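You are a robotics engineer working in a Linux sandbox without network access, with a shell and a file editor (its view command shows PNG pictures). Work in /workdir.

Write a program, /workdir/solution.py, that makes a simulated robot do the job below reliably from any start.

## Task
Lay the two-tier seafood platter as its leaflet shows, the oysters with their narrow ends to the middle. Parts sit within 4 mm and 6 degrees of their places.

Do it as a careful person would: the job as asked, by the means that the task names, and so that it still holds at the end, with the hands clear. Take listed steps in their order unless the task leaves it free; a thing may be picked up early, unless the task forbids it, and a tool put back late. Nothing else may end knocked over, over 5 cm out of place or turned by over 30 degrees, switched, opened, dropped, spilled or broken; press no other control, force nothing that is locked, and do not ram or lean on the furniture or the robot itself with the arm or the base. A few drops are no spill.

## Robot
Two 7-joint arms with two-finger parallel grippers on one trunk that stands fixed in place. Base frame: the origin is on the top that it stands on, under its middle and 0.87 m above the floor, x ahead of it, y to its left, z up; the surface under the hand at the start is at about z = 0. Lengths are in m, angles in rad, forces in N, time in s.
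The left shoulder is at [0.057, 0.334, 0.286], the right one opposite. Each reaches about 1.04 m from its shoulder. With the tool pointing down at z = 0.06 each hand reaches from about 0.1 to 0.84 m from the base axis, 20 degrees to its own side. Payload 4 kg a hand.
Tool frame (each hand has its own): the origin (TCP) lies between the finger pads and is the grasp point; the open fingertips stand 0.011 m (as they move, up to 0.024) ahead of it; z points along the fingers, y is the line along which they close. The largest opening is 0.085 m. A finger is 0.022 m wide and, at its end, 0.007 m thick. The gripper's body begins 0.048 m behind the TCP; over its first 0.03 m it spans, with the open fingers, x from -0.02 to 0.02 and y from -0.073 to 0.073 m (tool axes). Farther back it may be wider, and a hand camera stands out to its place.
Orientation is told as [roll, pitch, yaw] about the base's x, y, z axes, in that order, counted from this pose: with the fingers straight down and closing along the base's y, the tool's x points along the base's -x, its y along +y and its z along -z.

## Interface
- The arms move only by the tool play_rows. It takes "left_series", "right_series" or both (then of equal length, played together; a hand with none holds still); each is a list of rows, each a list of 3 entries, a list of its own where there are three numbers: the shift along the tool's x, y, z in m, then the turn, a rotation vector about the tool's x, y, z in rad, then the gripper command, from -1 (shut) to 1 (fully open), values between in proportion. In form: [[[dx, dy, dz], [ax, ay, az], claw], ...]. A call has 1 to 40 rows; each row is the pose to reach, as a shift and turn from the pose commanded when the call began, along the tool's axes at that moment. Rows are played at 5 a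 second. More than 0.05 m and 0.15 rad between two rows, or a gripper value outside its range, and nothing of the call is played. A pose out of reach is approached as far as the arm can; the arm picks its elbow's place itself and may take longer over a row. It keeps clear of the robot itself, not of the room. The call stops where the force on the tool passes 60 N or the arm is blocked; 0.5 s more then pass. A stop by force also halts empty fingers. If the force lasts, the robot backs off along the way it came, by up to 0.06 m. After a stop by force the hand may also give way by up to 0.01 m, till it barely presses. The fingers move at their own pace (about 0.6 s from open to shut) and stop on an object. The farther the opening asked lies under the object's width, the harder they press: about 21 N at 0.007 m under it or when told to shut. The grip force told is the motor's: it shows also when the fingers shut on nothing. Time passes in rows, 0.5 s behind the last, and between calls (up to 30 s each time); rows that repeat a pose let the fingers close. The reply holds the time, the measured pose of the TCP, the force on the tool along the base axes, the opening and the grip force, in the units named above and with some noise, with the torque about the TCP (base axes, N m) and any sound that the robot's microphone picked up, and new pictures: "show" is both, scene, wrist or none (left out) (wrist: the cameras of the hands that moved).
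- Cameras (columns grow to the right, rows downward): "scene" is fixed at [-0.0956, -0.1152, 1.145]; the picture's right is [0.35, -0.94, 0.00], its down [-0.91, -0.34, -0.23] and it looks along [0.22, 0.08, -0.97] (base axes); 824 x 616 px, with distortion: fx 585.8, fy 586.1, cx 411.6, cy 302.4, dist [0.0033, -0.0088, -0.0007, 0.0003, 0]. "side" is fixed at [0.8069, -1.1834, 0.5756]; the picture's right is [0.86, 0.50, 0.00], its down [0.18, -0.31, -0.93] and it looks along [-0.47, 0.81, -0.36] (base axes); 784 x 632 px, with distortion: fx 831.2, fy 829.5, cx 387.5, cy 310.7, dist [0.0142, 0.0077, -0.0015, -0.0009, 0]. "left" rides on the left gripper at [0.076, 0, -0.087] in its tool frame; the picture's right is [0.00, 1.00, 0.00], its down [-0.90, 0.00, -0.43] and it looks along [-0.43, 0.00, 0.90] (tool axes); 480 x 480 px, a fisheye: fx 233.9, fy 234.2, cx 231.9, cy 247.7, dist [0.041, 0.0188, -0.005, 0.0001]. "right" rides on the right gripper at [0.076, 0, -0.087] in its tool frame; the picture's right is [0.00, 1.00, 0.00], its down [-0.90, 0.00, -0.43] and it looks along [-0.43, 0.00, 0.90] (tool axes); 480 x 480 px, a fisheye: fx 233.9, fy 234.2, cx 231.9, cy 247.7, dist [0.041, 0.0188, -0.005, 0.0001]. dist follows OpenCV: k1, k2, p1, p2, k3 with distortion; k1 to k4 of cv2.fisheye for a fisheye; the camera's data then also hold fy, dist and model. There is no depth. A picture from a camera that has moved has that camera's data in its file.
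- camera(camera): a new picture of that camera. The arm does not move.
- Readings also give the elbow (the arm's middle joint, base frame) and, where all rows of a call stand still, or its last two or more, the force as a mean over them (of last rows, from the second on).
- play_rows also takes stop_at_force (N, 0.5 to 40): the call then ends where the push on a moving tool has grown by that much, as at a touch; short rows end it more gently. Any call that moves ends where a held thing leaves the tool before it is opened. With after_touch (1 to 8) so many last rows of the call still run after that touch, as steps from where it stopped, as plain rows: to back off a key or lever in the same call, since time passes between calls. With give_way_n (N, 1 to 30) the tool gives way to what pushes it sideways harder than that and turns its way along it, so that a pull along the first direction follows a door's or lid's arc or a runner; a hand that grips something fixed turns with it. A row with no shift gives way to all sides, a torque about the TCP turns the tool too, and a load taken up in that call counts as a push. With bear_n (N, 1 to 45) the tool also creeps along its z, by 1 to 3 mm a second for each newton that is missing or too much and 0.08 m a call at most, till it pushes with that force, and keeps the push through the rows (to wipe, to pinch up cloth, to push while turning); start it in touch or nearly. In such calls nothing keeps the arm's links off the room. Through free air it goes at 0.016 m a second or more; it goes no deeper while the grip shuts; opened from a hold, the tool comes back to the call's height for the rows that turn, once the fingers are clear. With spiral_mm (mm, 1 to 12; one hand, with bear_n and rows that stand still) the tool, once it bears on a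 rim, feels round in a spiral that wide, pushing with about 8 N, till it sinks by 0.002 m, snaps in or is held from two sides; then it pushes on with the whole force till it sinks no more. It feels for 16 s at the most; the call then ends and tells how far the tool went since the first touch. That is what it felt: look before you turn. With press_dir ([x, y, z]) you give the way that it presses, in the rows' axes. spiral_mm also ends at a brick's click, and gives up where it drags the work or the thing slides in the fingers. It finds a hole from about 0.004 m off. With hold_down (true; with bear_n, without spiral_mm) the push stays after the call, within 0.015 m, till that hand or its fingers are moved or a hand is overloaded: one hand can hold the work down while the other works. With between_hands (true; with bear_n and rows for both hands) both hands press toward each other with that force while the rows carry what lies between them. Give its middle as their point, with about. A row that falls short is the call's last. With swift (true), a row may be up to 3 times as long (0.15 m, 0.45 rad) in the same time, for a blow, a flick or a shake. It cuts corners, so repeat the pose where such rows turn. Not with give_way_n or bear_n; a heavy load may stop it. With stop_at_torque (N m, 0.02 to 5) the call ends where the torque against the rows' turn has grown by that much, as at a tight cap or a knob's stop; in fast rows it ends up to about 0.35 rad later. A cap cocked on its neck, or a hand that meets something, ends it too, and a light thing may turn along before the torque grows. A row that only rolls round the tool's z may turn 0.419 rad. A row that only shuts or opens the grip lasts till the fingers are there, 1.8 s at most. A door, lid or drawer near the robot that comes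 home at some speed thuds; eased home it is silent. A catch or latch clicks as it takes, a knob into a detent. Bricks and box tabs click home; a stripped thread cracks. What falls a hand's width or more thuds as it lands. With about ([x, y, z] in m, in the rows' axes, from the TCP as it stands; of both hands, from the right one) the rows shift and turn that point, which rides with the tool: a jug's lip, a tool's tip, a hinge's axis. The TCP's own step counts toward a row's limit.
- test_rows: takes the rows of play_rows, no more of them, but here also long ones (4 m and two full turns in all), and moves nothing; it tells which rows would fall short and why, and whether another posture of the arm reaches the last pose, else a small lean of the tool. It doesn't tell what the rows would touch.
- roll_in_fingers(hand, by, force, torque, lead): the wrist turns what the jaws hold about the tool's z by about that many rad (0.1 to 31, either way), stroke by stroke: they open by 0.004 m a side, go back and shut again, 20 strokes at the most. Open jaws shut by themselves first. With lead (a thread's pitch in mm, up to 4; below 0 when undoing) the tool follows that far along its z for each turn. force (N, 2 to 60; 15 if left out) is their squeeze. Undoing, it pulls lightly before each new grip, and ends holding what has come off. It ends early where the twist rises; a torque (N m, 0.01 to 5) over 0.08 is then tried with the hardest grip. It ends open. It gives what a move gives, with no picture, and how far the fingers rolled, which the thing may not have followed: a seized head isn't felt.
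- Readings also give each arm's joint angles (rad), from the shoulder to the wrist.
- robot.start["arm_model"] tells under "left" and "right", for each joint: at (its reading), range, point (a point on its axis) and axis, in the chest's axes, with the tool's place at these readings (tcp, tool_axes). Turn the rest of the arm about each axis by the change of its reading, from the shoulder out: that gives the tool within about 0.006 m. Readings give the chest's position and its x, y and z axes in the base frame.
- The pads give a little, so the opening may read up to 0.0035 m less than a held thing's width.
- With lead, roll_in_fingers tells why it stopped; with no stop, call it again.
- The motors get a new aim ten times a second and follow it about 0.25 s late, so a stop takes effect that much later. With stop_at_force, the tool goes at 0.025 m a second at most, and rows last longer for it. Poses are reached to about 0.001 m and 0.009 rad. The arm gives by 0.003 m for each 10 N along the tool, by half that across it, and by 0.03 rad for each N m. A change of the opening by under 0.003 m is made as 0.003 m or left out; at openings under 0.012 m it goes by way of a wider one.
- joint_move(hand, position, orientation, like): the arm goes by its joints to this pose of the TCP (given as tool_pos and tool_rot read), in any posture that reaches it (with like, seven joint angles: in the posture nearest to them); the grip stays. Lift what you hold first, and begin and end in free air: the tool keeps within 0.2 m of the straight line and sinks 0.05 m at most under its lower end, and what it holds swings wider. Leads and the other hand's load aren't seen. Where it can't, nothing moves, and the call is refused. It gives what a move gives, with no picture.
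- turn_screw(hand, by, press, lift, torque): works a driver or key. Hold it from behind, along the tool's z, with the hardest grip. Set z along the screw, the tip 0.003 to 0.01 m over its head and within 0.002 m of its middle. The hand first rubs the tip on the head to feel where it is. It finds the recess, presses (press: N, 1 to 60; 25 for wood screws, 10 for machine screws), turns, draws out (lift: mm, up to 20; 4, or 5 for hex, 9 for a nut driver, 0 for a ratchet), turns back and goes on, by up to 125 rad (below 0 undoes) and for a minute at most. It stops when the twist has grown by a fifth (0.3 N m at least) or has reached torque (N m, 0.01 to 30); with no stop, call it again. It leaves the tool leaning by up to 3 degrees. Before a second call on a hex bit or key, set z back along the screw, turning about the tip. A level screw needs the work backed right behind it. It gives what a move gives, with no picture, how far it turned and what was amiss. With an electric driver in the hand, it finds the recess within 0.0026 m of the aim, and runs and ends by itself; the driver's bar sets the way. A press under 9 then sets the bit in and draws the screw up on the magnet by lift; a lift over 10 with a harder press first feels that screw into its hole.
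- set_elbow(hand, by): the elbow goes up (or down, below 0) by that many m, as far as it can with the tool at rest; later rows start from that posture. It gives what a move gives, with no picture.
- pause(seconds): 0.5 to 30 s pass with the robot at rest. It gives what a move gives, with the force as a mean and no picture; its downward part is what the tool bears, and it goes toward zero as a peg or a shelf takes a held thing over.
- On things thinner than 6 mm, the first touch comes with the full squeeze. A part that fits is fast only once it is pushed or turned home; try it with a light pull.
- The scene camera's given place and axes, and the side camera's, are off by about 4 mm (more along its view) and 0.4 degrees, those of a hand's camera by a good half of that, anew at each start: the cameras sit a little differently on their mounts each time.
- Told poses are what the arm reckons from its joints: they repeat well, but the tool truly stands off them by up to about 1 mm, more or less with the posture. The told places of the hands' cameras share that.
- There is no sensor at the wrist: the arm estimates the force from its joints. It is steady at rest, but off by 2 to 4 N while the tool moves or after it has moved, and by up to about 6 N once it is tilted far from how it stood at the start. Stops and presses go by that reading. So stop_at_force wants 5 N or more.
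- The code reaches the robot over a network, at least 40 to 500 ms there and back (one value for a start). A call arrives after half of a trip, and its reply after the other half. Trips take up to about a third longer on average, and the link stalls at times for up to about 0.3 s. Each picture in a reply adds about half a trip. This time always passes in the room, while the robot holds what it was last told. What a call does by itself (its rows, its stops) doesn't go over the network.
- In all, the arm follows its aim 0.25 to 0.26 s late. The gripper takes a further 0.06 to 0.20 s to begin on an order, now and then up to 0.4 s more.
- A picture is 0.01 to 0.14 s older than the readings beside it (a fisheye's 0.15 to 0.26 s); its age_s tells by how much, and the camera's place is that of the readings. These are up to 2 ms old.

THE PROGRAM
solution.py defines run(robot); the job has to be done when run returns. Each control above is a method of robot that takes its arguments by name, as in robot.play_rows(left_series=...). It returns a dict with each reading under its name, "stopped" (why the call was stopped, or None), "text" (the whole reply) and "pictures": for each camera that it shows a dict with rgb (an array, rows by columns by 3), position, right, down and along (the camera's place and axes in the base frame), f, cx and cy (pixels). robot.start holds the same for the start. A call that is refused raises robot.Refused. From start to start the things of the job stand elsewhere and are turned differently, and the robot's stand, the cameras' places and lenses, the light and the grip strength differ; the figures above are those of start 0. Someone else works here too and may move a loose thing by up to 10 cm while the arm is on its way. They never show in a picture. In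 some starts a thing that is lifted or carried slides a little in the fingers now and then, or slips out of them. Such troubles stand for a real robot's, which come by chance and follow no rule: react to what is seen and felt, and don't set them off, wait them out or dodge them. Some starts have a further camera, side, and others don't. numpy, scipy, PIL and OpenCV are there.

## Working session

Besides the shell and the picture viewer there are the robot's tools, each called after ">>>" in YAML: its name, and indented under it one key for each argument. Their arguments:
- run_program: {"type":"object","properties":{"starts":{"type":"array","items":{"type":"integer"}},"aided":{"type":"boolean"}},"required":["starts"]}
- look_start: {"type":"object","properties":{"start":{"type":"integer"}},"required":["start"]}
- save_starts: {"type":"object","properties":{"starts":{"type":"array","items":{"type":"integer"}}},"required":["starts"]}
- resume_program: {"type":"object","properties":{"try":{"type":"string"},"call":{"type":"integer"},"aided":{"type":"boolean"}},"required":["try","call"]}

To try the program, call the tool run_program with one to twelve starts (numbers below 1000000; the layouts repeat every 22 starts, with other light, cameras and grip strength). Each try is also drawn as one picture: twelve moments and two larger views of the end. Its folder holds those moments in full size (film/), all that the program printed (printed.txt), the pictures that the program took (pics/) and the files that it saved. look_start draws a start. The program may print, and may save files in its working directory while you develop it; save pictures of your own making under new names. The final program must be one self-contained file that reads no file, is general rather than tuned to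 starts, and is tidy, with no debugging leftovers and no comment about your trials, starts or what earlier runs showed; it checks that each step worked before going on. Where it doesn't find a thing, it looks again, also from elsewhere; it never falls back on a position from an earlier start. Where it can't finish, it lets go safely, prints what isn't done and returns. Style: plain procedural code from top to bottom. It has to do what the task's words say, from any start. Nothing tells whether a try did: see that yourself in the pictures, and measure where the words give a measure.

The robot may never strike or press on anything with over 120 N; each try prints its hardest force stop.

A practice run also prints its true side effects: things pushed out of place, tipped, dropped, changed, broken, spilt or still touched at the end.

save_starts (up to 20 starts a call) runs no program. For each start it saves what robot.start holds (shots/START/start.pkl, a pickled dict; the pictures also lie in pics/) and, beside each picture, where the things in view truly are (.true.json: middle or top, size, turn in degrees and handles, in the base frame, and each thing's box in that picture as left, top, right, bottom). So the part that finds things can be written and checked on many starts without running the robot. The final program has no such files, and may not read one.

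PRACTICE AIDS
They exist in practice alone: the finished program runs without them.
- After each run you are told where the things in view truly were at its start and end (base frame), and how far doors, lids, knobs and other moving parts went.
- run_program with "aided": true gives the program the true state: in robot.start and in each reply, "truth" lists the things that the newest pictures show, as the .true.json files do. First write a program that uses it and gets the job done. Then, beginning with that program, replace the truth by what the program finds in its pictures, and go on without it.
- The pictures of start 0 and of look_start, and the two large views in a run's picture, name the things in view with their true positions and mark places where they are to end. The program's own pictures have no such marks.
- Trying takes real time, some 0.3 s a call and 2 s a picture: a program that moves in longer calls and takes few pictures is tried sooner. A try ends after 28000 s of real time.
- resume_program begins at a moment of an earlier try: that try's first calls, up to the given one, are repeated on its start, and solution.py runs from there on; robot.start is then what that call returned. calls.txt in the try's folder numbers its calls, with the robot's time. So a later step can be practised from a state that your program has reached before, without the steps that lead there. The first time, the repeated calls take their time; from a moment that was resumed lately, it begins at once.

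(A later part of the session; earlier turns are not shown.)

>>> run_program:
  starts: [100,101,102,103,104,105,106,107,108,109]
  aided: true

```text
start 100: the program ran to its end; ended at 2507 s after 834 calls; force stops 0; side effects: none; picture: runs/015_start100/film.png
truly, at the start (base frame, m): ice platter middle [0.374, -0.154, 0.017], turned -95.0 degrees; ring stand middle [0.268, -0.4, 0.05], turned -94.0 degrees; ice dish middle [0.496, -0.457, 0.017], turned -69.0 degrees; sauce pot middle [0.14, -0.583, 0.016], turned -100.0 degrees; oyster middle [0.248, 0.271, 0.014], turned 0.0 degrees; oyster middle [0.249, 0.199, 0.014], turned 5.0 degrees; oyster middle [0.249, 0.127, 0.014], turned -5.0 degrees; lemon half middle [0.225, -0.506, 0.014], turned -93.0 degrees; sauce pot middle [0.304, -0.606, 0.016], turned 91.0 degrees; oyster middle [0.352, 0.272, 0.014], turned 0.0 degrees; oyster middle [0.353, 0.2, 0.014], turned 5.0 degrees; oyster middle [0.353, 0.128, 0.014], turned -5.0 degrees; lemon half middle [0.166, -0.432, 0.014], turned -80.0 degrees; sea urchin middle [0.445, 0.273, 0.018], turned -90.0 degrees; sea urchin middle [0.445, 0.201, 0.018], turned -90.0 degrees; sea urchin middle [0.446, 0.129, 0.018], turned -90.0 degrees
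truly, at the end (base frame, m): ice platter middle [0.374, -0.154, 0.017], turned -95.0 degrees; ring stand middle [0.374, -0.154, 0.066], turned -96.0 degrees; ice dish middle [0.375, -0.154, 0.123], turned -72.0 degrees; sauce pot middle [0.383, -0.042, 0.032], turned -101.0 degrees; oyster middle [0.271, -0.109, 0.026], turned 157.0 degrees; oyster middle [0.484, -0.13, 0.026], turned 12.0 degrees; oyster middle [0.263, -0.178, 0.026], turned -167.0 degrees; lemon half middle [0.448, -0.071, 0.03], turned -74.0 degrees; sauce pot middle [0.364, -0.265, 0.032], turned 100.0 degrees; oyster middle [0.432, -0.251, 0.026], turned -60.0 degrees; oyster middle [0.317, -0.057, 0.026], turned 121.0 degrees; oyster middle [0.478, -0.199, 0.026], turned -24.0 degrees; lemon half middle [0.299, -0.237, 0.03], turned -54.0 degrees; sea urchin middle [0.445, 0.273, 0.018], turned -90.0 degrees; sea urchin middle [0.259, -0.103, 0.05], turned 163.0 degrees; sea urchin middle [0.217, 0.127, 0.018], turned -89.0 degrees
173 DROP tilted lemon z0.20 went 24 r372 z0.014 tilt 0
564 DROP plain oyster z0.09 went 71 r74 z0.037 tilt 4
724 the part has slipped out
1029 stopped in row 8 (left hand): the held thing left the tool; the commanded pose is now the 
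1822 DROP plain urchin z0.18 went 81 r126 z0.05 tilt 180
2507 TIME

start 101: the program ran to its end; ended at 2225 s after 826 calls; force stops 0; side effects: none; picture: runs/015_start101/film.png
truly, at the start (base frame, m): ice platter middle [0.386, 0.057, 0.017], turned -91.0 degrees; ring stand middle [0.308, -0.192, 0.05], turned -116.0 degrees; ice dish middle [0.529, -0.235, 0.017], turned -87.0 degrees; sauce pot middle [0.346, -0.362, 0.016], turned 42.0 degrees; oyster middle [0.223, 0.473, 0.014], turned 1.0 degrees; oyster middle [0.224, 0.401, 0.014], turned 6.0 degrees; oyster middle [0.225, 0.329, 0.014], turned -4.0 degrees; lemon half middle [0.172, -0.342, 0.014], turned -87.0 degrees; sauce pot middle [0.093, -0.085, 0.016], turned -23.0 degrees; oyster middle [0.327, 0.475, 0.014], turned 1.0 degrees; oyster middle [0.328, 0.403, 0.014], turned 6.0 degrees; oyster middle [0.329, 0.331, 0.014], turned -4.0 degrees; lemon half middle [0.145, -0.236, 0.014], turned 155.0 degrees; sea urchin middle [0.419, 0.476, 0.018], turned -89.0 degrees; sea urchin middle [0.421, 0.404, 0.018], turned -89.0 degrees; sea urchin middle [0.422, 0.332, 0.018], turned -89.0 degrees
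truly, at the end (base frame, m): ice platter middle [0.386, 0.057, 0.017], turned -91.0 degrees; ring stand middle [0.367, -0.206, 0.047], turned -109.0 degrees; ice dish middle [0.529, -0.235, 0.017], turned -87.0 degrees; sauce pot middle [0.388, 0.168, 0.032], turned 40.0 degrees; oyster middle [0.492, 0.02, 0.026], turned -19.0 degrees; oyster middle [0.278, 0.023, 0.026], turned -163.0 degrees; oyster middle [0.452, -0.035, 0.026], turned -55.0 degrees; lemon half middle [0.319, -0.033, 0.03], turned -148.0 degrees; sauce pot middle [0.384, -0.055, 0.032], turned -55.0 degrees; oyster middle [0.321, 0.148, 0.026], turned 126.0 degrees; oyster middle [0.493, 0.091, 0.026], turned 17.0 degrees; oyster middle [0.28, 0.094, 0.026], turned 161.0 degrees; lemon half middle [0.454, 0.146, 0.03], turned 176.0 degrees; sea urchin middle [0.419, 0.476, 0.018], turned -89.0 degrees; sea urchin middle [0.421, 0.404, 0.018], turned -89.0 degrees; sea urchin middle [0.422, 0.332, 0.018], turned -89.0 degrees
180 DROP tilted lemon z0.18 went 10 r301 z0.014 tilt 0
766 DROP plain stand z0.16 went 57 r263 z0.047 tilt 85
810 the stand is not where it was
2222 Stopping: not found: stand
2225 Not laid: stand, dish, urchin, urchin, urchin

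start 102: the program ran to its end; ended at 1300 s after 522 calls; force stops 0; side effects: none; picture: runs/015_start102/film.png
truly, at the start (base frame, m): ice platter middle [0.361, 0.1, 0.017], turned -89.0 degrees; ring stand middle [0.142, -0.143, 0.05], turned -7.0 degrees; ice dish middle [0.5, -0.268, 0.017], turned 154.0 degrees; sauce pot middle [0.527, -0.109, 0.016], turned 107.0 degrees; oyster middle [0.201, 0.491, 0.014], turned 1.0 degrees; oyster middle [0.202, 0.419, 0.014], turned 6.0 degrees; oyster middle [0.203, 0.346, 0.014], turned -4.0 degrees; lemon half middle [0.328, -0.151, 0.014], turned -161.0 degrees; sauce pot middle [0.312, -0.291, 0.016], turned -65.0 degrees; oyster middle [0.305, 0.492, 0.014], turned 1.0 degrees; oyster middle [0.306, 0.42, 0.014], turned 6.0 degrees; oyster middle [0.307, 0.348, 0.014], turned -4.0 degrees; lemon half middle [0.156, -0.313, 0.014], turned -78.0 degrees; sea urchin middle [0.397, 0.494, 0.018], turned -89.0 degrees; sea urchin middle [0.398, 0.422, 0.018], turned -89.0 degrees; sea urchin middle [0.4, 0.35, 0.018], turned -89.0 degrees
truly, at the end (base frame, m): ice platter middle [0.361, 0.1, 0.017], turned -89.0 degrees; ring stand middle [0.361, 0.099, 0.066], turned 1.0 degrees; ice dish middle [0.362, 0.099, 0.123], turned 154.0 degrees; sauce pot middle [0.363, -0.013, 0.032], turned 123.0 degrees; oyster middle [0.468, 0.066, 0.026], turned -18.0 degrees; oyster middle [0.255, 0.064, 0.026], turned -161.0 degrees; oyster middle [0.428, 0.009, 0.026], turned -53.0 degrees; lemon half middle [0.425, 0.191, 0.03], turned -104.0 degrees; sauce pot middle [0.36, 0.211, 0.032], turned -50.0 degrees; oyster middle [0.294, 0.19, 0.026], turned 127.0 degrees; oyster middle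 [0.468, 0.136, 0.026], turned 19.0 degrees; oyster middle [0.255, 0.133, 0.026], turned 163.0 degrees; lemon half middle [0.297, 0.008, 0.03], turned -137.0 degrees; sea urchin middle [0.383, 0.063, 0.138], turned -89.0 degrees; sea urchin middle [0.319, 0.099, 0.138], turned -90.0 degrees; sea urchin middle [0.384, 0.136, 0.138], turned -90.0 degrees
233 DROP plain lemon z0.10 went 93 r92 z0.039 tilt 80
762 DROP tilted oyster z0.14 went 29 r210 z0.014 tilt 22
1147 DROP plain urchin z0.11 went 71 r282 z0.018 tilt 0
1300 The platter is laid.

start 103: the program ran to its end; ended at 934 s after 308 calls; force stops 0; side effects: none; picture: runs/015_start103/film.png
truly, at the start (base frame, m): ice platter middle [0.333, -0.049, 0.017], turned -90.0 degrees; ring stand middle [0.298, -0.294, 0.05], turned -97.0 degrees; ice dish middle [0.466, -0.332, 0.017], turned -78.0 degrees; sauce pot middle [0.376, -0.505, 0.016], turned -92.0 degrees; oyster middle [0.264, 0.389, 0.014], turned -4.0 degrees; oyster middle [0.259, 0.317, 0.014], turned 1.0 degrees; oyster middle [0.254, 0.245, 0.014], turned -9.0 degrees; lemon half middle [0.243, -0.417, 0.014], turned 15.0 degrees; sauce pot middle [0.134, -0.488, 0.016], turned 49.0 degrees; oyster middle [0.368, 0.382, 0.014], turned -4.0 degrees; oyster middle [0.363, 0.31, 0.014], turned 1.0 degrees; oyster middle [0.358, 0.239, 0.014], turned -9.0 degrees; lemon half middle [0.043, -0.157, 0.014], turned 112.0 degrees; sea urchin middle [0.46, 0.376, 0.018], turned -94.0 degrees; sea urchin middle [0.455, 0.304, 0.018], turned -94.0 degrees; sea urchin middle [0.451, 0.232, 0.018], turned -94.0 degrees
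truly, at the end (base frame, m): ice platter middle [0.333, -0.049, 0.017], turned -90.0 degrees; ring stand middle [0.298, -0.294, 0.05], turned -97.0 degrees; ice dish middle [0.466, -0.332, 0.017], turned -78.0 degrees; sauce pot middle [0.376, -0.505, 0.016], turned -92.0 degrees; oyster middle [0.264, 0.389, 0.014], turned -4.0 degrees; oyster middle [0.259, 0.317, 0.014], turned 1.0 degrees; oyster middle [0.254, 0.245, 0.014], turned -9.0 degrees; lemon half middle [0.243, -0.417, 0.014], turned 15.0 degrees; sauce pot middle [0.34, -0.003, 0.04], turned 158.0 degrees; oyster middle [0.368, 0.382, 0.014], turned -4.0 degrees; oyster middle [0.363, 0.31, 0.014], turned 1.0 degrees; oyster middle [0.358, 0.239, 0.014], turned -9.0 degrees; lemon half middle [0.21, 0.161, 0.014], turned 142.0 degrees; sea urchin middle [0.46, 0.376, 0.018], turned -94.0 degrees; sea urchin middle [0.455, 0.304, 0.018], turned -94.0 degrees; sea urchin middle [0.451, 0.232, 0.018], turned -94.0 degrees
232 DROP tilted pot z0.14 went 9 r46 z0.04 tilt 91
333 stopped in row 13 (right hand): the force on the tool changed by as much as was asked; the
437 stopped in row 12 (right hand): the force on the tool changed by as much as was asked; the
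537 stopped in row 11 (right hand): the force on the tool changed by as much as was asked; the
632 the pot is no longer there
831 the right hand fell short
882 the pot cannot be reached
901 the pot cannot be reached
905 the pot cannot be reached
909 the pot cannot be reached
913 the pot cannot be reached
918 the pot cannot be reached
922 the pot cannot be reached
926 the pot cannot be reached
930 Stopping: the pot cannot be reached
934 Not laid: lemon, lemon, pot, pot, oyster, oyster, oyster, oyster, oyster, oyster, stand, d

start 104: the program ran to its end; ended at 1384 s after 566 calls; force stops 0; side effects: none; picture: runs/015_start104/film.png
truly, at the start (base frame, m): ice platter middle [0.38, 0.059, 0.017], turned -93.0 degrees; ring stand middle [0.156, -0.211, 0.05], turned 175.0 degrees; ice dish middle [0.368, -0.237, 0.017], turned 112.0 degrees; sauce pot middle [0.112, -0.106, 0.016], turned -121.0 degrees; oyster middle [0.229, 0.483, 0.014], turned 0.0 degrees; oyster middle [0.229, 0.411, 0.014], turned 5.0 degrees; oyster middle [0.228, 0.339, 0.014], turned -5.0 degrees; lemon half middle [0.289, -0.392, 0.014], turned 92.0 degrees; sauce pot middle [0.486, -0.394, 0.016], turned -178.0 degrees; oyster middle [0.333, 0.483, 0.014], turned 0.0 degrees; oyster middle [0.333, 0.411, 0.014], turned 5.0 degrees; oyster middle [0.332, 0.338, 0.014], turned -5.0 degrees; lemon half middle [0.197, -0.317, 0.014], turned -4.0 degrees; sea urchin middle [0.425, 0.482, 0.018], turned -90.0 degrees; sea urchin middle [0.425, 0.41, 0.018], turned -90.0 degrees; sea urchin middle [0.425, 0.338, 0.018], turned -90.0 degrees
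truly, at the end (base frame, m): ice platter middle [0.38, 0.059, 0.017], turned -93.0 degrees; ring stand middle [0.379, 0.059, 0.066], turned 177.0 degrees; ice dish middle [0.379, 0.06, 0.123], turned 113.0 degrees; sauce pot middle [0.386, 0.171, 0.032], turned -109.0 degrees; oyster middle [0.274, 0.1, 0.026], turned 158.0 degrees; oyster middle [0.27, 0.03, 0.026], turned -165.0 degrees; oyster middle [0.441, -0.036, 0.026], turned -57.0 degrees; lemon half middle [0.45, 0.145, 0.03], turned 148.0 degrees; sauce pot middle [0.373, -0.053, 0.032], turned 179.0 degrees; oyster middle [0.318, 0.153, 0.026], turned 123.0 degrees; oyster middle [0.489, 0.088, 0.026], turned 14.0 degrees; oyster middle [0.484, 0.018, 0.026], turned -21.0 degrees; lemon half middle [0.31, -0.029, 0.03], turned -73.0 degrees; sea urchin middle [0.398, 0.022, 0.138], turned 50.0 degrees; sea urchin middle [0.337, 0.061, 0.138], turned -22.0 degrees; sea urchin middle [0.402, 0.094, 0.138], turned -94.0 degrees
659 DROP plain stand z0.16 went 84 r76 z0.075 tilt 0
797 DROP plain dish z0.15 went 60 r294 z0.017 tilt 0
1012 DROP plain urchin z0.15 went 58 r195 z0.014 tilt 180
1384 The platter is laid.

start 105: the program ran to its end; ended at 1853 s after 703 calls; force stops 0; side effects: none; picture: runs/015_start105/film.png
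truly, at the start (base frame, m): ice platter middle [0.36, -0.031, 0.017], turned -90.0 degrees; ring stand middle [0.197, -0.278, 0.05], turned -68.0 degrees; ice dish middle [0.49, -0.321, 0.017], turned -79.0 degrees; sauce pot middle [0.322, -0.279, 0.016], turned 105.0 degrees; oyster middle [0.195, 0.355, 0.014], turned 6.0 degrees; oyster middle [0.203, 0.283, 0.014], turned 11.0 degrees; oyster middle [0.21, 0.212, 0.014], turned 1.0 degrees; lemon half middle [0.321, -0.366, 0.014], turned 175.0 degrees; sauce pot middle [0.307, -0.48, 0.016], turned -59.0 degrees; oyster middle [0.299, 0.365, 0.014], turned 6.0 degrees; oyster middle [0.306, 0.294, 0.014], turned 11.0 degrees; oyster middle [0.313, 0.222, 0.014], turned 1.0 degrees; lemon half middle [0.223, -0.483, 0.014], turned -17.0 degrees; sea urchin middle [0.391, 0.374, 0.018], turned -84.0 degrees; sea urchin middle [0.398, 0.303, 0.018], turned -84.0 degrees; sea urchin middle [0.405, 0.231, 0.018], turned -84.0 degrees
truly, at the end (base frame, m): ice platter middle [0.36, -0.031, 0.017], turned -90.0 degrees; ring stand middle [0.36, -0.031, 0.066], turned -89.0 degrees; ice dish middle [0.36, -0.031, 0.123], turned -76.0 degrees; sauce pot middle [0.361, -0.142, 0.032], turned 91.0 degrees; oyster middle [0.253, 0.004, 0.026], turned 163.0 degrees; oyster middle [0.469, 0.005, 0.026], turned 18.0 degrees; oyster middle [0.468, -0.066, 0.026], turned -18.0 degrees; lemon half middle [0.425, 0.06, 0.03], turned 175.0 degrees; sauce pot middle [0.36, 0.081, 0.032], turned -59.0 degrees; oyster middle [0.427, -0.121, 0.026], turned -54.0 degrees; oyster middle [0.294, 0.06, 0.026], turned 126.0 degrees; oyster middle [0.254, -0.066, 0.026], turned -161.0 degrees; lemon half middle [0.296, -0.121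, 0.03], turned -27.0 degrees; sea urchin middle [0.317, -0.031, 0.138], turned -18.0 degrees; sea urchin middle [0.199, 0.228, 0.027], turned -98.0 degrees; sea urchin middle [0.416, 0.231, 0.018], turned -84.0 degrees
119 things round the lemon have moved
544 DROP tilted oyster z0.13 went 20 r216 z0.016 tilt 30
625 stopped in row 8 (left hand): the held thing left the tool; the commanded pose is now the 
1034 DROP plain urchin z0.14 went 40 r184 z0.014 tilt 180
1341 the urchin is no longer there
1727 the urchin cannot be reached
1742 the urchin cannot be reached
1757 the urchin cannot be reached
1770 the urchin cannot be reached
1784 the urchin cannot be reached
1798 the urchin cannot be reached
1810 the urchin cannot be reached
1823 the urchin cannot be reached
1836 the urchin cannot be reached
1851 Stopping: the urchin cannot be reached
1854 Not laid: urchin, urchin

start 106: the program ran to its end; ended at 1800 s after 538 calls; force stops 0; side effects: none; picture: runs/015_start106/film.png
truly, at the start (base frame, m): ice platter middle [0.355, 0.062, 0.017], turned -89.0 degrees; ring stand middle [0.366, -0.224, 0.05], turned -96.0 degrees; ice dish middle [0.541, -0.215, 0.017], turned 177.0 degrees; sauce pot middle [0.333, -0.346, 0.016], turned 169.0 degrees; oyster middle [0.258, 0.434, 0.014], turned 2.0 degrees; oyster middle [0.26, 0.362, 0.014], turned 7.0 degrees; oyster middle [0.262, 0.29, 0.014], turned -3.0 degrees; lemon half middle [0.12, -0.099, 0.014], turned -104.0 degrees; sauce pot middle [0.27, -0.435, 0.016], turned -7.0 degrees; oyster middle [0.362, 0.436, 0.014], turned 2.0 degrees; oyster middle [0.364, 0.364, 0.014], turned 7.0 degrees; oyster middle [0.366, 0.292, 0.014], turned -3.0 degrees; lemon half middle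 [0.169, -0.312, 0.014], turned -127.0 degrees; sea urchin middle [0.455, 0.439, 0.018], turned -88.0 degrees; sea urchin middle [0.457, 0.367, 0.018], turned -88.0 degrees; sea urchin middle [0.459, 0.295, 0.018], turned -88.0 degrees
truly, at the end (base frame, m): ice platter middle [0.355, 0.062, 0.017], turned -89.0 degrees; ring stand middle [0.366, -0.224, 0.05], turned -96.0 degrees; ice dish middle [0.541, -0.215, 0.017], turned 177.0 degrees; sauce pot middle [0.356, -0.05, 0.032], turned 170.0 degrees; oyster middle [0.248, 0.025, 0.026], turned -161.0 degrees; oyster middle [0.422, -0.029, 0.026], turned -53.0 degrees; oyster middle [0.463, 0.029, 0.026], turned -17.0 degrees; lemon half middle [0.419, 0.153, 0.03], turned -20.0 degrees; sauce pot middle [0.354, 0.173, 0.032], turned 83.0 degrees; oyster middle [0.362, 0.436, 0.014], turned 2.0 degrees; oyster middle [0.248, 0.095, 0.026], turned 163.0 degrees; oyster middle [0.41, 0.226, 0.02], turned -16.0 degrees; lemon half middle [0.29, -0.03, 0.03], turned -172.0 degrees; sea urchin middle [0.455, 0.439, 0.018], turned -88.0 degrees; sea urchin middle [0.457, 0.367, 0.018], turned -88.0 degrees; sea urchin middle [0.459, 0.295, 0.018], turned -88.0 degrees
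279 DROP tilted lemon z0.13 went 14 r64 z0.035 tilt 36
694 DROP plain oyster z0.09 went 98 r173 z0.02 tilt 73
756 the oyster is not where it was
1057 the oyster is no longer there
1158 the oyster is no longer there
1256 the oyster is no longer there
1297 the oyster is not where it was
1622 the oyster is no longer there
1726 the oyster is no longer there
1792 the oyster cannot be reached
1800 Stopping: the oyster cannot be reached
1800 Not laid: oyster, oyster, stand, dish, urchin, urchin, urchin

start 107: the program ran to its end; ended at 1228 s after 520 calls; force stops 0; side effects: none; picture: runs/015_start107/film.png
truly, at the start (base frame, m): ice platter middle [0.379, -0.042, 0.017], turned -89.0 degrees; ring stand middle [0.084, -0.19, 0.05], turned 138.0 degrees; ice dish middle [0.418, -0.333, 0.017], turned -107.0 degrees; sauce pot middle [0.179, -0.312, 0.016], turned -67.0 degrees; oyster middle [0.309, 0.38, 0.014], turned 1.0 degrees; oyster middle [0.31, 0.308, 0.014], turned 6.0 degrees; oyster middle [0.311, 0.236, 0.014], turned -4.0 degrees; lemon half middle [0.267, -0.303, 0.014], turned -2.0 degrees; sauce pot middle [0.474, -0.484, 0.016], turned -43.0 degrees; oyster middle [0.413, 0.381, 0.014], turned 1.0 degrees; oyster middle [0.414, 0.309, 0.014], turned 6.0 degrees; oyster middle [0.415, 0.237, 0.014], turned -4.0 degrees; lemon half middle [0.192, -0.418, 0.014], turned -39.0 degrees; sea urchin middle [0.506, 0.383, 0.018], turned -89.0 degrees; sea urchin middle [0.507, 0.311, 0.018], turned -89.0 degrees; sea urchin middle [0.508, 0.239, 0.018], turned -89.0 degrees
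truly, at the end (base frame, m): ice platter middle [0.379, -0.042, 0.017], turned -89.0 degrees; ring stand middle [0.378, -0.042, 0.066], turned -179.0 degrees; ice dish middle [0.378, -0.042, 0.123], turned -108.0 degrees; sauce pot middle [0.38, -0.154, 0.032], turned -96.0 degrees; oyster middle [0.487, -0.075, 0.026], turned -17.0 degrees; oyster middle [0.273, -0.079, 0.026], turned -161.0 degrees; oyster middle [0.447, -0.133, 0.026], turned -53.0 degrees; lemon half middle [0.314, -0.133, 0.03], turned 9.0 degrees; sauce pot middle [0.376, 0.07, 0.032], turned -42.0 degrees; oyster middle [0.271, -0.009, 0.026], turned 163.0 degrees; oyster middle [0.31, 0.048, 0.026], turned 126.0 degrees; oyster middle [0.485, -0.006, 0.026], turned 19.0 degrees; lemon half middle [0.443, 0.049, 0.03], turned 37.0 degrees; sea urchin middle [0.336, -0.043, 0.138], turned -18.0 degrees; sea urchin middle [0.399, -0.006, 0.138], turned -162.0 degrees; sea urchin middle [0.4, -0.078, 0.138], turned -163.0 degrees
215 DROP plain lemon z0.10 went 54 r200 z0.014 tilt 0
385 DROP tilted oyster z0.13 went 41 r322 z0.014 tilt 0
523 DROP plain oyster z0.09 went 39 r118 z0.027 tilt 6
958 the stand is not in its place yet
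1228 The platter is laid.

start 108: the program ran to its end; ended at 2203 s after 883 calls; force stops 0; side effects: none; picture: runs/015_start108/film.png
truly, at the start (base frame, m): ice platter middle [0.366, 0.061, 0.017], turned -90.0 degrees; ring stand middle [0.282, -0.171, 0.05], turned -88.0 degrees; ice dish middle [0.455, -0.208, 0.017], turned -84.0 degrees; sauce pot middle [0.168, -0.209, 0.016], turned -78.0 degrees; oyster middle [0.29, 0.432, 0.014], turned 3.0 degrees; oyster middle [0.294, 0.36, 0.014], turned 8.0 degrees; oyster middle [0.298, 0.288, 0.014], turned -2.0 degrees; lemon half middle [0.391, -0.349, 0.014], turned 12.0 degrees; sauce pot middle [0.238, -0.273, 0.016], turned 1.0 degrees; oyster middle [0.394, 0.438, 0.014], turned 3.0 degrees; oyster middle [0.398, 0.366, 0.014], turned 8.0 degrees; oyster middle [0.402, 0.294, 0.014], turned -2.0 degrees; lemon half middle [0.313, -0.328, 0.014], turned -12.0 degrees; sea urchin middle [0.486, 0.443, 0.018], turned -87.0 degrees; sea urchin middle [0.49, 0.371, 0.018], turned -87.0 degrees; sea urchin middle [0.494, 0.3, 0.018], turned -87.0 degrees
truly, at the end (base frame, m): ice platter middle [0.366, 0.061, 0.017], turned -90.0 degrees; ring stand middle [0.271, -0.138, 0.044], turned 3.0 degrees; ice dish middle [0.456, -0.209, 0.017], turned -84.0 degrees; sauce pot middle [0.368, 0.174, 0.032], turned -63.0 degrees; oyster middle [0.258, 0.028, 0.026], turned -163.0 degrees; oyster middle [0.473, 0.026, 0.026], turned -18.0 degrees; oyster middle [0.259, 0.097, 0.026], turned 161.0 degrees; lemon half middle [0.301, -0.028, 0.03], turned 18.0 degrees; sauce pot middle [0.364, -0.048, 0.032], turned 17.0 degrees; oyster middle [0.431, -0.03, 0.026], turned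 -54.0 degrees; oyster middle [0.473, 0.096, 0.026], turned 18.0 degrees; oyster middle [0.301, 0.153, 0.026], turned 125.0 degrees; lemon half middle [0.432, 0.152, 0.03], turned 33.0 degrees; sea urchin middle [0.486, 0.443, 0.018], turned -87.0 degrees; sea urchin middle [0.49, 0.371, 0.018], turned -87.0 degrees; sea urchin middle [0.494, 0.3, 0.018], turned -87.0 degrees
259 things round the lemon have moved
431 DROP tilted oyster z0.13 went 15 r199 z0.017 tilt 11
637 DROP plain oyster z0.09 went 38 r236 z0.014 tilt 0
812 DROP plain stand z0.16 went 174 r221 z0.044 tilt 80
900 the stand is not where it was
2200 Stopping: not found: stand
2203 Not laid: pot, stand, dish, urchin, urchin, urchin

start 109: the program ran to its end; ended at 2273 s after 798 calls; force stops 0; side effects: none; picture: runs/015_start109/film.png
truly, at the start (base frame, m): ice platter middle [0.37, -0.037, 0.017], turned -89.0 degrees; ring stand middle [0.437, -0.474, 0.05], turned -90.0 degrees; ice dish middle [0.377, -0.311, 0.017], turned -9.0 degrees; sauce pot middle [0.212, -0.363, 0.016], turned 97.0 degrees; oyster middle [0.208, 0.372, 0.014], turned -4.0 degrees; oyster middle [0.204, 0.301, 0.014], turned 1.0 degrees; oyster middle [0.199, 0.229, 0.014], turned -9.0 degrees; lemon half middle [0.135, -0.445, 0.014], turned -97.0 degrees; sauce pot middle [0.521, -0.361, 0.016], turned 72.0 degrees; oyster middle [0.312, 0.366, 0.014], turned -4.0 degrees; oyster middle [0.308, 0.294, 0.014], turned 1.0 degrees; oyster middle [0.303, 0.222, 0.014], turned -9.0 degrees; lemon half middle [0.304, -0.478, 0.014], turned -166.0 degrees; sea urchin middle [0.404, 0.36, 0.018], turned -94.0 degrees; sea urchin middle [0.4, 0.288, 0.018], turned -94.0 degrees; sea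 urchin middle [0.396, 0.217, 0.018], turned -94.0 degrees
truly, at the end (base frame, m): ice platter middle [0.37, -0.037, 0.017], turned -89.0 degrees; ring stand middle [0.437, -0.474, 0.05], turned -90.0 degrees; ice dish middle [0.377, -0.311, 0.017], turned -9.0 degrees; sauce pot middle [0.374, -0.149, 0.032], turned 98.0 degrees; oyster middle [0.262, -0.076, 0.026], turned -160.0 degrees; oyster middle [0.48, -0.071, 0.026], turned -17.0 degrees; oyster middle [0.477, 0.001, 0.026], turned 18.0 degrees; lemon half middle [0.306, -0.13, 0.03], turned -111.0 degrees; sauce pot middle [0.368, 0.074, 0.032], turned 29.0 degrees; oyster middle [0.474, -0.055, 0.046], turned -50.0 degrees; oyster middle [0.262, -0.005, 0.026], turned 163.0 degrees; oyster middle [0.303, 0.222, 0.014], turned -9.0 degrees; lemon half middle [0.434, 0.055, 0.03], turned -149.0 degrees; sea urchin middle [0.404, 0.36, 0.018], turned -94.0 degrees; sea urchin middle [0.4, 0.288, 0.018], turned -94.0 degrees; sea urchin middle [0.396, 0.217, 0.018], turned -94.0 degrees
409 DROP tilted lemon z0.20 went 70 r371 z0.014 tilt 180
1010 DROP tilted oyster z0.15 went 21 r80 z0.028 tilt 7
1123 the grip on the oyster is not good
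1227 DROP tilted oyster z0.14 went 33 r106 z0.046 tilt 0
1336 the oyster is not where it was
1671 something is in the way of the oyster
1771 something is in the way of the oyster
1865 something is in the way of the oyster
1954 something is in the way of the oyster
2067 something is in the way of the oyster
2158 something is in the way of the oyster
2265 Stopping: something is in the way of the oyster
2272 Not laid: oyster, oyster, oyster, stand, dish, urchin, urchin, urchin
```

```bash
cd /workdir; ls; ls runs | tail -30; wc -l src/*.py; cat mk.sh
```

```text
__pycache__
dev
mk.sh
pics
runs
shots
solution.py
src
start0
tmp
011_start11
011_start2
011_start3
011_start4
012_start11
012_start2
012_start3
012_start4
013_start14
013_start17
013_start5
013_start7
014_start19
014_start20
014_start21
014_start28
014_start30
014_start34
014_start35
014_start37
015_start100
015_start101
015_start102
015_start103
015_start104
015_start105
015_start106
015_start107
015_start108
015_start109
  157 src/a_head.py
   92 src/b_cam.py
   92 src/b_dmarks.py
   63 src/b_fit.py
  397 src/c_plan.py
  114 src/d_move.py
  394 src/e_look.py
  291 src/f_main.py
 1600 total
cd /workdir; cat src/a_head.py src/b_cam.py src/b_dmarks.py src/b_fit.py src/c_plan.py src/d_move.py src/e_look.py src/f_main.py "$@" > solution.py; python3 -m py_compile solution.py && wc -l solution.py
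```

```bash
cd /workdir; cat src/a_head.py src/b_cam.py src/b_dmarks.py
```

```text
"""Lay the two-tier seafood platter in the order of its leaflet.

Lengths are in metres and angles in radians. A pose is a 4 x 4 matrix in the
base frame. A part's own frame has its origin in the middle of its underside.
A stance is a tool pose written as [x, y, z, yaw, pitch, roll].
"""
from dataclasses import dataclass
from types import SimpleNamespace

import cv2
import numpy as np
from scipy.spatial import KDTree
from scipy.spatial.transform import Rotation

HANDS = ("right", "left")
UP = np.array([0.0, 0.0, 1.0])
WIDE_OPEN = 0.085
ROUND = 24

# radius, height: the part's size; folds: how many turns of it look the same;
# width: the opening when it is held; squeeze: the opening asked for then;
# grip_z: the height at which the pads meet it; tip_z: how low the fingertips
# may reach beside it; start_z, laid_z: how high it stands before and after.
KINDS = {
    "lemon": SimpleNamespace(radius=0.025, height=0.028, folds=ROUND, hand="right", width=0.047,
                             squeeze=0.0425, grip_z=0.026, tip_z=0.012, start_z=0, laid_z=0.016),
    "pot": SimpleNamespace(radius=0.024, height=0.031, folds=ROUND, hand="right", width=0.047,
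                           squeeze=0.042, grip_z=0.024, tip_z=0.012, start_z=0, laid_z=0.016),
    "oyster": SimpleNamespace(radius=0.040, height=0.020, folds=1, hand="left", width=0.048,
                              squeeze=0.043, grip_z=0.017, tip_z=0.010, start_z=0.004, laid_z=0.016),
    "stand": SimpleNamespace(radius=0.051, height=0.100, folds=4, hand="right", width=0.007,
                             squeeze=0, grip_z=0.095, tip_z=0.074, start_z=0, laid_z=0.016),
    "dish": SimpleNamespace(radius=0.078, height=0.034, folds=ROUND, hand="right", width=0.004,
                            squeeze=0, grip_z=0.028, tip_z=0.019, start_z=0, laid_z=0.106),
    "urchin": SimpleNamespace(radius=0.024, height=0.027, folds=5, hand="left", width=0.045,
                              squeeze=0.041, grip_z=0.014, tip_z=0.006, start_z=0.004, laid_z=0.124),
}
SEATED = ("stand", "dish")

# The sides of the solid parts, as shares of their full width at some heights.
PROFILES = {"lemon": [(0.4, 0), (0.75, 0.007), (0.94, 0.017), (1, 0.028)],
            "pot": [(0.92, 0), (1, 0.031)],
            "oyster": [(0.37, 0), (0.83, 0.009), (1, 0.02)],
            "urchin": [(0.42, 0), (0.82, 0.005), (0.97, 0.013), (0.87, 0.021), (0.62, 0.027)]}
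PLATTER_RADIUS, PLATTER_RIM_Z = 0.1643, 0.031
BOARD_Z, HOLLOW_Z, RIDGE_Z = 0.004, 0.016, 0.024
SOCKET_RADIUS, SOCKET_Z = 0.0075, 0.034
LEG_CIRCLE = 0.048
LEG_ANGLES = np.radians([45, 135, 225, 315])
SOCKETS = np.array([[LEG_CIRCLE * np.cos(at), LEG_CIRCLE * np.sin(at), SOCKET_Z] for at in LEG_ANGLES])

# The leaflet's steps, each a list of places: kind, bearing in degrees (0 is
# away from the robot, 90 is to its left) and distance from the platter's middle.
LEAFLET = [
    [("lemon", 54, 0.112), ("lemon", 234, 0.112), ("pot", 90, 0.112), ("pot", 270, 0.112)],
    [("oyster", bearing, 0.112) for bearing in (18, 126, 162, 198, 306, 342)],
    [("stand", 0, 0.0)],
    [("dish", 0, 0.0)],
    [("urchin", bearing, 0.042) for bearing in (60, 180, 300)],
]


@dataclass(eq=False)
class Part:
    """A part as last seen; place is its entry in the leaflet once it lies there."""
    kind: str
    pose: np.ndarray
    place: tuple = None
    doubtful: bool = False
    shifts: int = 0


class Trouble(Exception):
    """A step did not go as planned and has to be begun afresh."""


# ---------------------------------------------------------------- geometry

def wrap(angle, period=2 * np.pi):
    return (angle + period / 2) % period - period / 2


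def make_pose(position=(0, 0, 0), turn=(0, 0, 0)):
    pose = np.tile(np.eye(4), np.shape(position)[:-1] + (1, 1))
    pose[..., :3, :3] = Rotation.from_rotvec(turn).as_matrix()
    pose[..., :3, 3] = position
    return pose


def shifted(pose, shift):
    return make_pose(shift) @ pose


def yaw_of(pose):
    return bearing_of(pose[:, 0])


def tilt_of(pose):
    return np.arccos(np.clip(pose[2, 2], -1, 1))


def is_tumbled(pose):
    return tilt_of(pose) > 0.6


def bearing_of(vectors):
    return np.arctan2(vectors[..., 1], vectors[..., 0])


def unit(vectors):
    return vectors / np.linalg.norm(vectors, axis=-1, keepdims=True)


def apart(a, b):
    """The horizontal distance between two poses."""
    return np.linalg.norm(a[:2, 3] - b[:2, 3])


def transform(pose, points):
    return points @ np.swapaxes(pose[..., :3, :3], -1, -2) + pose[..., None, :3, 3]


def polar(radius, angle, z):
    return np.stack(np.broadcast_arrays(radius * np.cos(angle), radius * np.sin(angle), z), -1)


def circle(radius, z, count):
    return polar(radius, np.arange(count) * 2 * np.pi / count, z)


def turns_round(count):
    return np.array([make_pose(turn=2 * np.pi * n / count * UP) for n in range(count)])


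def stance_pose(stance):
    stance = np.asarray(stance, float)
    turns = Rotation.from_euler("ZYX", stance[..., 3:].reshape(-1, 3)).as_matrix()
    pose = np.zeros(stance.shape[:-1] + (4, 4))
    pose[..., :3, :3] = turns.reshape(stance.shape[:-1] + (3, 3)) * [-1, 1, -1]
    pose[..., :3, 3] = stance[..., :3]
    pose[..., 3, 3] = 1
    return pose


def as_stance(pose):
    yaw = bearing_of(-pose[..., 0])
    pitch = np.arcsin(np.clip(pose[..., 2, 0], -1, 1))
    roll = np.arctan2(pose[..., 2, 1], -pose[..., 2, 2])
    return np.concatenate([pose[..., :3, 3], np.stack([yaw, pitch, roll], -1)], -1)


def at_height(stance, z):
    stance = np.array(stance, float)
    stance[..., 2] = z
    return stance


# ----------------------------------------------------------------- cameras

# Colours as (log of red over green, log of green over blue), with their spreads.
COLOURS = {"yellow": (0.11, 0.72, 0.15, 0.38), "pink": (0.30, 0.0, 0.16, 0.15),
           "orange": (0.58, 0.52, 0.22, 0.30), "beige": (0.07, 0.20, 0.09, 0.12),
           "brass": (0.25, 0.90, 0.25, 0.55), "rind": (0.2, 1.3, 0.2, 0.9),
           "purple": (0.22, -0.2, 0.2, 0.2), "shell": (0.08, 0.27, 0.12, 0.2)}


def project(view, points):
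    x, y, z = np.moveaxis((points - view.pose[:3, 3]) @ view.pose[:3, :3], -1, 0).astype(np.float32)
    if view.fisheye:
        k1, k2, k3, k4 = view.dist
        radius = np.sqrt(x * x + y * y) + 1e-9
        angle = np.minimum(np.arctan2(radius, z), 1.6)
        square = angle * angle
        scale = angle * (1 + square * (k1 + square * (k2 + square * (k3 + square * k4)))) / radius
        u, v = x * scale, y * scale
    else:
        k1, k2, p1, p2, k3 = view.dist
        x, y = np.clip([x, y] / np.maximum(z, 1e-3), -1.3, 1.3)
        square = x * x + y * y
        scale = 1 + square * (k1 + square * (k2 + square * k3))
        u = x * scale + 2 * p1 * x * y + p2 * (square + 2 * x * x)
        v = y * scale + 2 * p2 * x * y + p1 * (square + 2 * y * y)
    return np.stack([u * view.focal[0] + view.centre[0], v * view.focal[1] + view.centre[1]], -1)


def sample(image, pixels):
    flat = pixels.reshape(-1, pixels.shape[-2], 2).astype(np.float32)
    values = cv2.remap(image, flat, None, cv2.INTER_LINEAR)
    return values.reshape(pixels.shape[:-1] + image.shape[2:])


def blur(image, sigma):
    return cv2.GaussianBlur(image, (0, 0), sigma)


def free_pixels(view, opening):
    """Where a hand's picture shows the room rather than its own gripper or the lens's edge."""
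    mask = np.zeros(view.rgb.shape[:2], np.uint8)
    lens = project(view, transform(view.pose, circle(np.sin(1.08), np.cos(1.08), 48)))
    cv2.fillPoly(mask, [lens.round().astype(np.int32)], 1)
    half, tip = opening / 2, tip_reach(opening)
    side = np.array([[0.02, 0.55 * half, -0.055], [-0.011, half, tip - 0.04], [-0.011, half, tip],
                     [0.011, half, tip], [0.011, half + 0.008, tip], [0.011, half + 0.015, tip - 0.021],
                     [0.011, half + 0.016, tip - 0.038], [0.011, half + 0.03, tip - 0.042],
                     [0.02, 0.07, -0.07], [0.02, 0.12, -0.14], [0.02, 0.02, -0.2]])
    gripper = project(view, transform(view.tool, np.vstack([side[::-1], side * [1, -1, 1]])))
    cv2.fillPoly(mask, [gripper.round().astype(np.int32)], 0)
    return cv2.erode(mask, np.ones((7, 7))).astype(np.float32)


def find_features(rgb, free):
    """Maps of colours, of directed steps in light and hue, of edges and of graininess."""
    level = rgb.mean(2)
    grey = np.median(rgb[(free > 0) & (level >= np.median(level[free > 0]))], 0)
    light = blur(rgb, 0.7) / grey + 0.04
    slopes = np.stack(np.gradient(light, axis=(1, 0)), 2) * (free / blur(light.mean(2), 6))[..., None, None]
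    features = {"free": free, "level": np.tanh(np.log(light[..., 0])) * free}
    for name, mix in (("light", [0.5, 0.4, 0.1]), ("warm", [0.7, 0.3, -1]), ("red", [2, -2, 0])):
        slope = slopes @ np.float32(mix)
        features[name] = slope / np.sqrt(3.5 * blur((slope ** 2).sum(2), 4) + 0.018 ** 2)[..., None]
    across, down = slopes[:, :, 0], slopes[:, :, 1]
    edges = np.dstack([(across ** 2 - down ** 2).mean(2), (2 * across * down).mean(2)])
    energy = (across ** 2 + down ** 2).mean(2)
    features["edge"] = edges / (0.5 * energy + 1.5 * blur(energy, 3) + 0.01 ** 2)[..., None]
    grain = blur(energy, 2) - np.linalg.norm(blur(edges, 2), axis=2)
    features["grain"] = grain / (grain + 0.015 ** 2)
    hues = -np.diff(np.log(light))
    for name, (red, green, red_spread, green_spread) in COLOURS.items():
        off = (hues - np.float32([red, green])) / np.float32([red_spread, green_spread])
        features[name] = free / (1 + (off ** 2).sum(2) ** 2)
    return features


def camera_pose(picture):
    axes = np.array([picture["right"], picture["down"], picture["along"]]).T
    return make_pose(picture["position"], Rotation.from_matrix(axes).as_rotvec())


def make_view(picture, pose, tool=None, opening=0):
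    """A picture's features together with its camera's pose and lens."""
    view = SimpleNamespace(pose=pose, tool=tool, rgb=picture["rgb"].astype(np.float32),
                           fisheye=picture["model"] == "fisheye", dist=[float(k) for k in picture["dist"]],
                           focal=[float(picture["f"]), float(picture["fy"])],
                           centre=[float(picture["cx"]), float(picture["cy"])])
    view.free = np.ones_like(view.rgb[..., 0]) if tool is None else free_pixels(view, opening)
    view.features = find_features(view.rgb, view.free)
    return view


# ---------------------------------------------------- what things look like

# The outsides of the solid parts: a feature that they have, its weight, and the weights of steps at their outlines.
SKINS = {"lemon": ("rind", 0.35, {"warm": 0.5}), "pot": ("grain", -0.2, {"edge": 0.9}),
         "oyster": ("shell", 0.3, {"edge": 0.5, "warm": 0.2}), "urchin": ("purple", 0.35, {"edge": 0.3, "red": 0.3})}


def loop(radius, z, count=36):
    return polar(radius, np.linspace(0, 2 * np.pi, count + 1), z)


def shell_line(length, width, z, waves=13, depth=0.032):
    angle = np.linspace(0, 2 * np.pi, 53)
    line = polar(1 + depth * np.cos(waves * angle), angle, 1) * [length, width, z]
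    line[:, 1] *= 1 + 0.28 * np.cos(angle)
    return line


def facing(radius, eyes, count=36):
    """Which pieces of an upright round wall turn their outside to the eye."""
    return eyes[:, 0] @ polar(1, (np.arange(count) + 0.5) * 2 * np.pi / count, 0).T > radius


def leg_line(angle, eyes):
    foot = polar(LEG_CIRCLE, angle, 0)
    aside = np.cross(eyes - foot, UP)
    aside *= 0.0025 / np.linalg.norm(aside, axis=-1, keepdims=True)
    axis = foot + np.outer(np.linspace(0, 0.08, 9), UP)
    return np.concatenate([axis[::-1] + aside, axis - aside], 1)


def marks(kind, eyes):
    """Lines on a thing as (feature, weight, points); the first two look the same at any turn.

    A directed feature counts as positive where it rises towards the inside of its line.
    """
    if kind == "lemon":
        return [("yellow", 0.4, loop(0.013, 0.028, 12)), ("warm", 0.35, loop(0.025, 0.028)),
                ("warm", 0.35, loop(0.019, 0.028)), ("warm", -0.25, loop(0.0227, 0.028))]
    if kind == "pot":
        return [("pink", 0.35, loop(0.013, 0.029, 12)), ("red", 0.35, loop(0.0205, 0.029)),
                ("light", -0.6, loop(0.0214, 0.0315)), ("orange", -0.4, loop(0.006, 0.029, 12))]
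    if kind == "urchin":
        star = loop(0.0131 * abs(np.cos(np.linspace(0, 5 * np.pi, 81))) ** 0.7, 0.0256, 80)
        return [("orange", 0.35, loop(0.006, 0.025, 12)), ("warm", 0.2, loop(0.013, 0.0256)), ("light", 0.8, star)]
    if kind == "oyster":
        return [("beige", 0.25, loop(0.009, 0.018, 12)), ("beige", -0.15, loop(0.04, 0.018, 24)),
                ("light", 0.4, shell_line(0.0252, 0.0135, 0.018)), ("light", -0.45, shell_line(0.029, 0.0165, 0.017)),
                ("light", 0.2, shell_line(0.0359, 0.0203, 0.0205, 9, -0.031))]
    if kind == "dish":
        return [("grain", 0.2, loop(np.linspace(0.04, 0.065, 13), 0.018, 12)),
                ("edge", 0.55, loop(0.0757, 0.034, 60)), ("edge", 0.45, loop(0.0783, 0.034, 60)),
                ("edge", 0.3 * ~facing(0.0755, eyes), loop(0.0755, 0.017)),
                ("edge", 0.3 * facing(0.0782, eyes), loop(0.0772, 0.014))]
    if kind == "stand":
        return [("edge", 0.4, loop(0.0452, 0.1)), ("edge", 0.35, loop(0.0512, 0.1)),
                ("edge", 0.3 * ~facing(0.045, eyes), loop(0.045, 0.088)),
                ("edge", 0.3 * facing(0.051, eyes), loop(0.0512, 0.088)),
                *(("edge", 0.15, leg_line(angle, eyes)) for angle in LEG_ANGLES)]
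    socket = [("brass", 0.3, loop(0.005, 0, 8)), ("warm", 0.4, loop(SOCKET_RADIUS, 0, 20)),
              ("light", -0.5, loop(0.0058, 0, 20))]
    if kind == "socket":
        return socket
    ridges = np.cos(10 * (np.arange(60) + 0.5) * np.pi / 30)
    return [("grain", 0.2, loop(0.14, RIDGE_Z)), ("brass", 0.5, loop(LEG_CIRCLE, SOCKET_Z)),
            ("edge", 0.15, loop(0.158, PLATTER_RIM_Z, 90)), ("edge", 0.15, loop(PLATTER_RADIUS, PLATTER_RIM_Z, 90)),
            ("level", 0.4 * ridges, loop(0.13, RIDGE_Z, 60)),
            *((feature, weight / 6, line + at) for at in SOCKETS for feature, weight, line in socket)]


def outline(points, eyes):
    """The outline of a convex body round the origin, as each of the eyes sees it."""
    compass = loop(1, 0, 24)[:, :2]
    across = unit(np.cross(eyes, [1, 0.1, 0.01]))
    ways = compass @ np.concatenate([across, np.cross(unit(eyes), across)], 1)
    nearness = 1 + eyes @ points.T / (eyes ** 2).sum(2, keepdims=True)
    extents = (ways.astype(np.float32) @ (points.T * nearness).astype(np.float32)).max(2)
    return ways * (extents[:, None] / np.maximum(compass @ compass.T, 0.01, dtype=np.float32)).min(2)[..., None]


def tumbled_marks(kind, eyes):
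    """The marks of a solid part that may lie any way up: its outline, and its top where that shows."""
    middle = KINDS[kind].height / 2 * UP
    line = outline(body_points(kind) - middle, eyes - middle)
    colour, weight, steps = SKINS[kind]
    shows = np.clip(2.5 * unit(eyes - 2 * middle)[..., 2] - 0.4, 0, 1)
    return [(colour, weight, middle + 0.7 * line), (colour, -0.7 * weight, middle + 1.35 * line),
            *((feature, weight, middle + line) for feature, weight in steps.items()),
            *((feature, 0.6 * weight * shows, top) for feature, weight, top in marks(kind, eyes)),
            ("free", -0.22 * shows, middle + 0.3 * line)]
```

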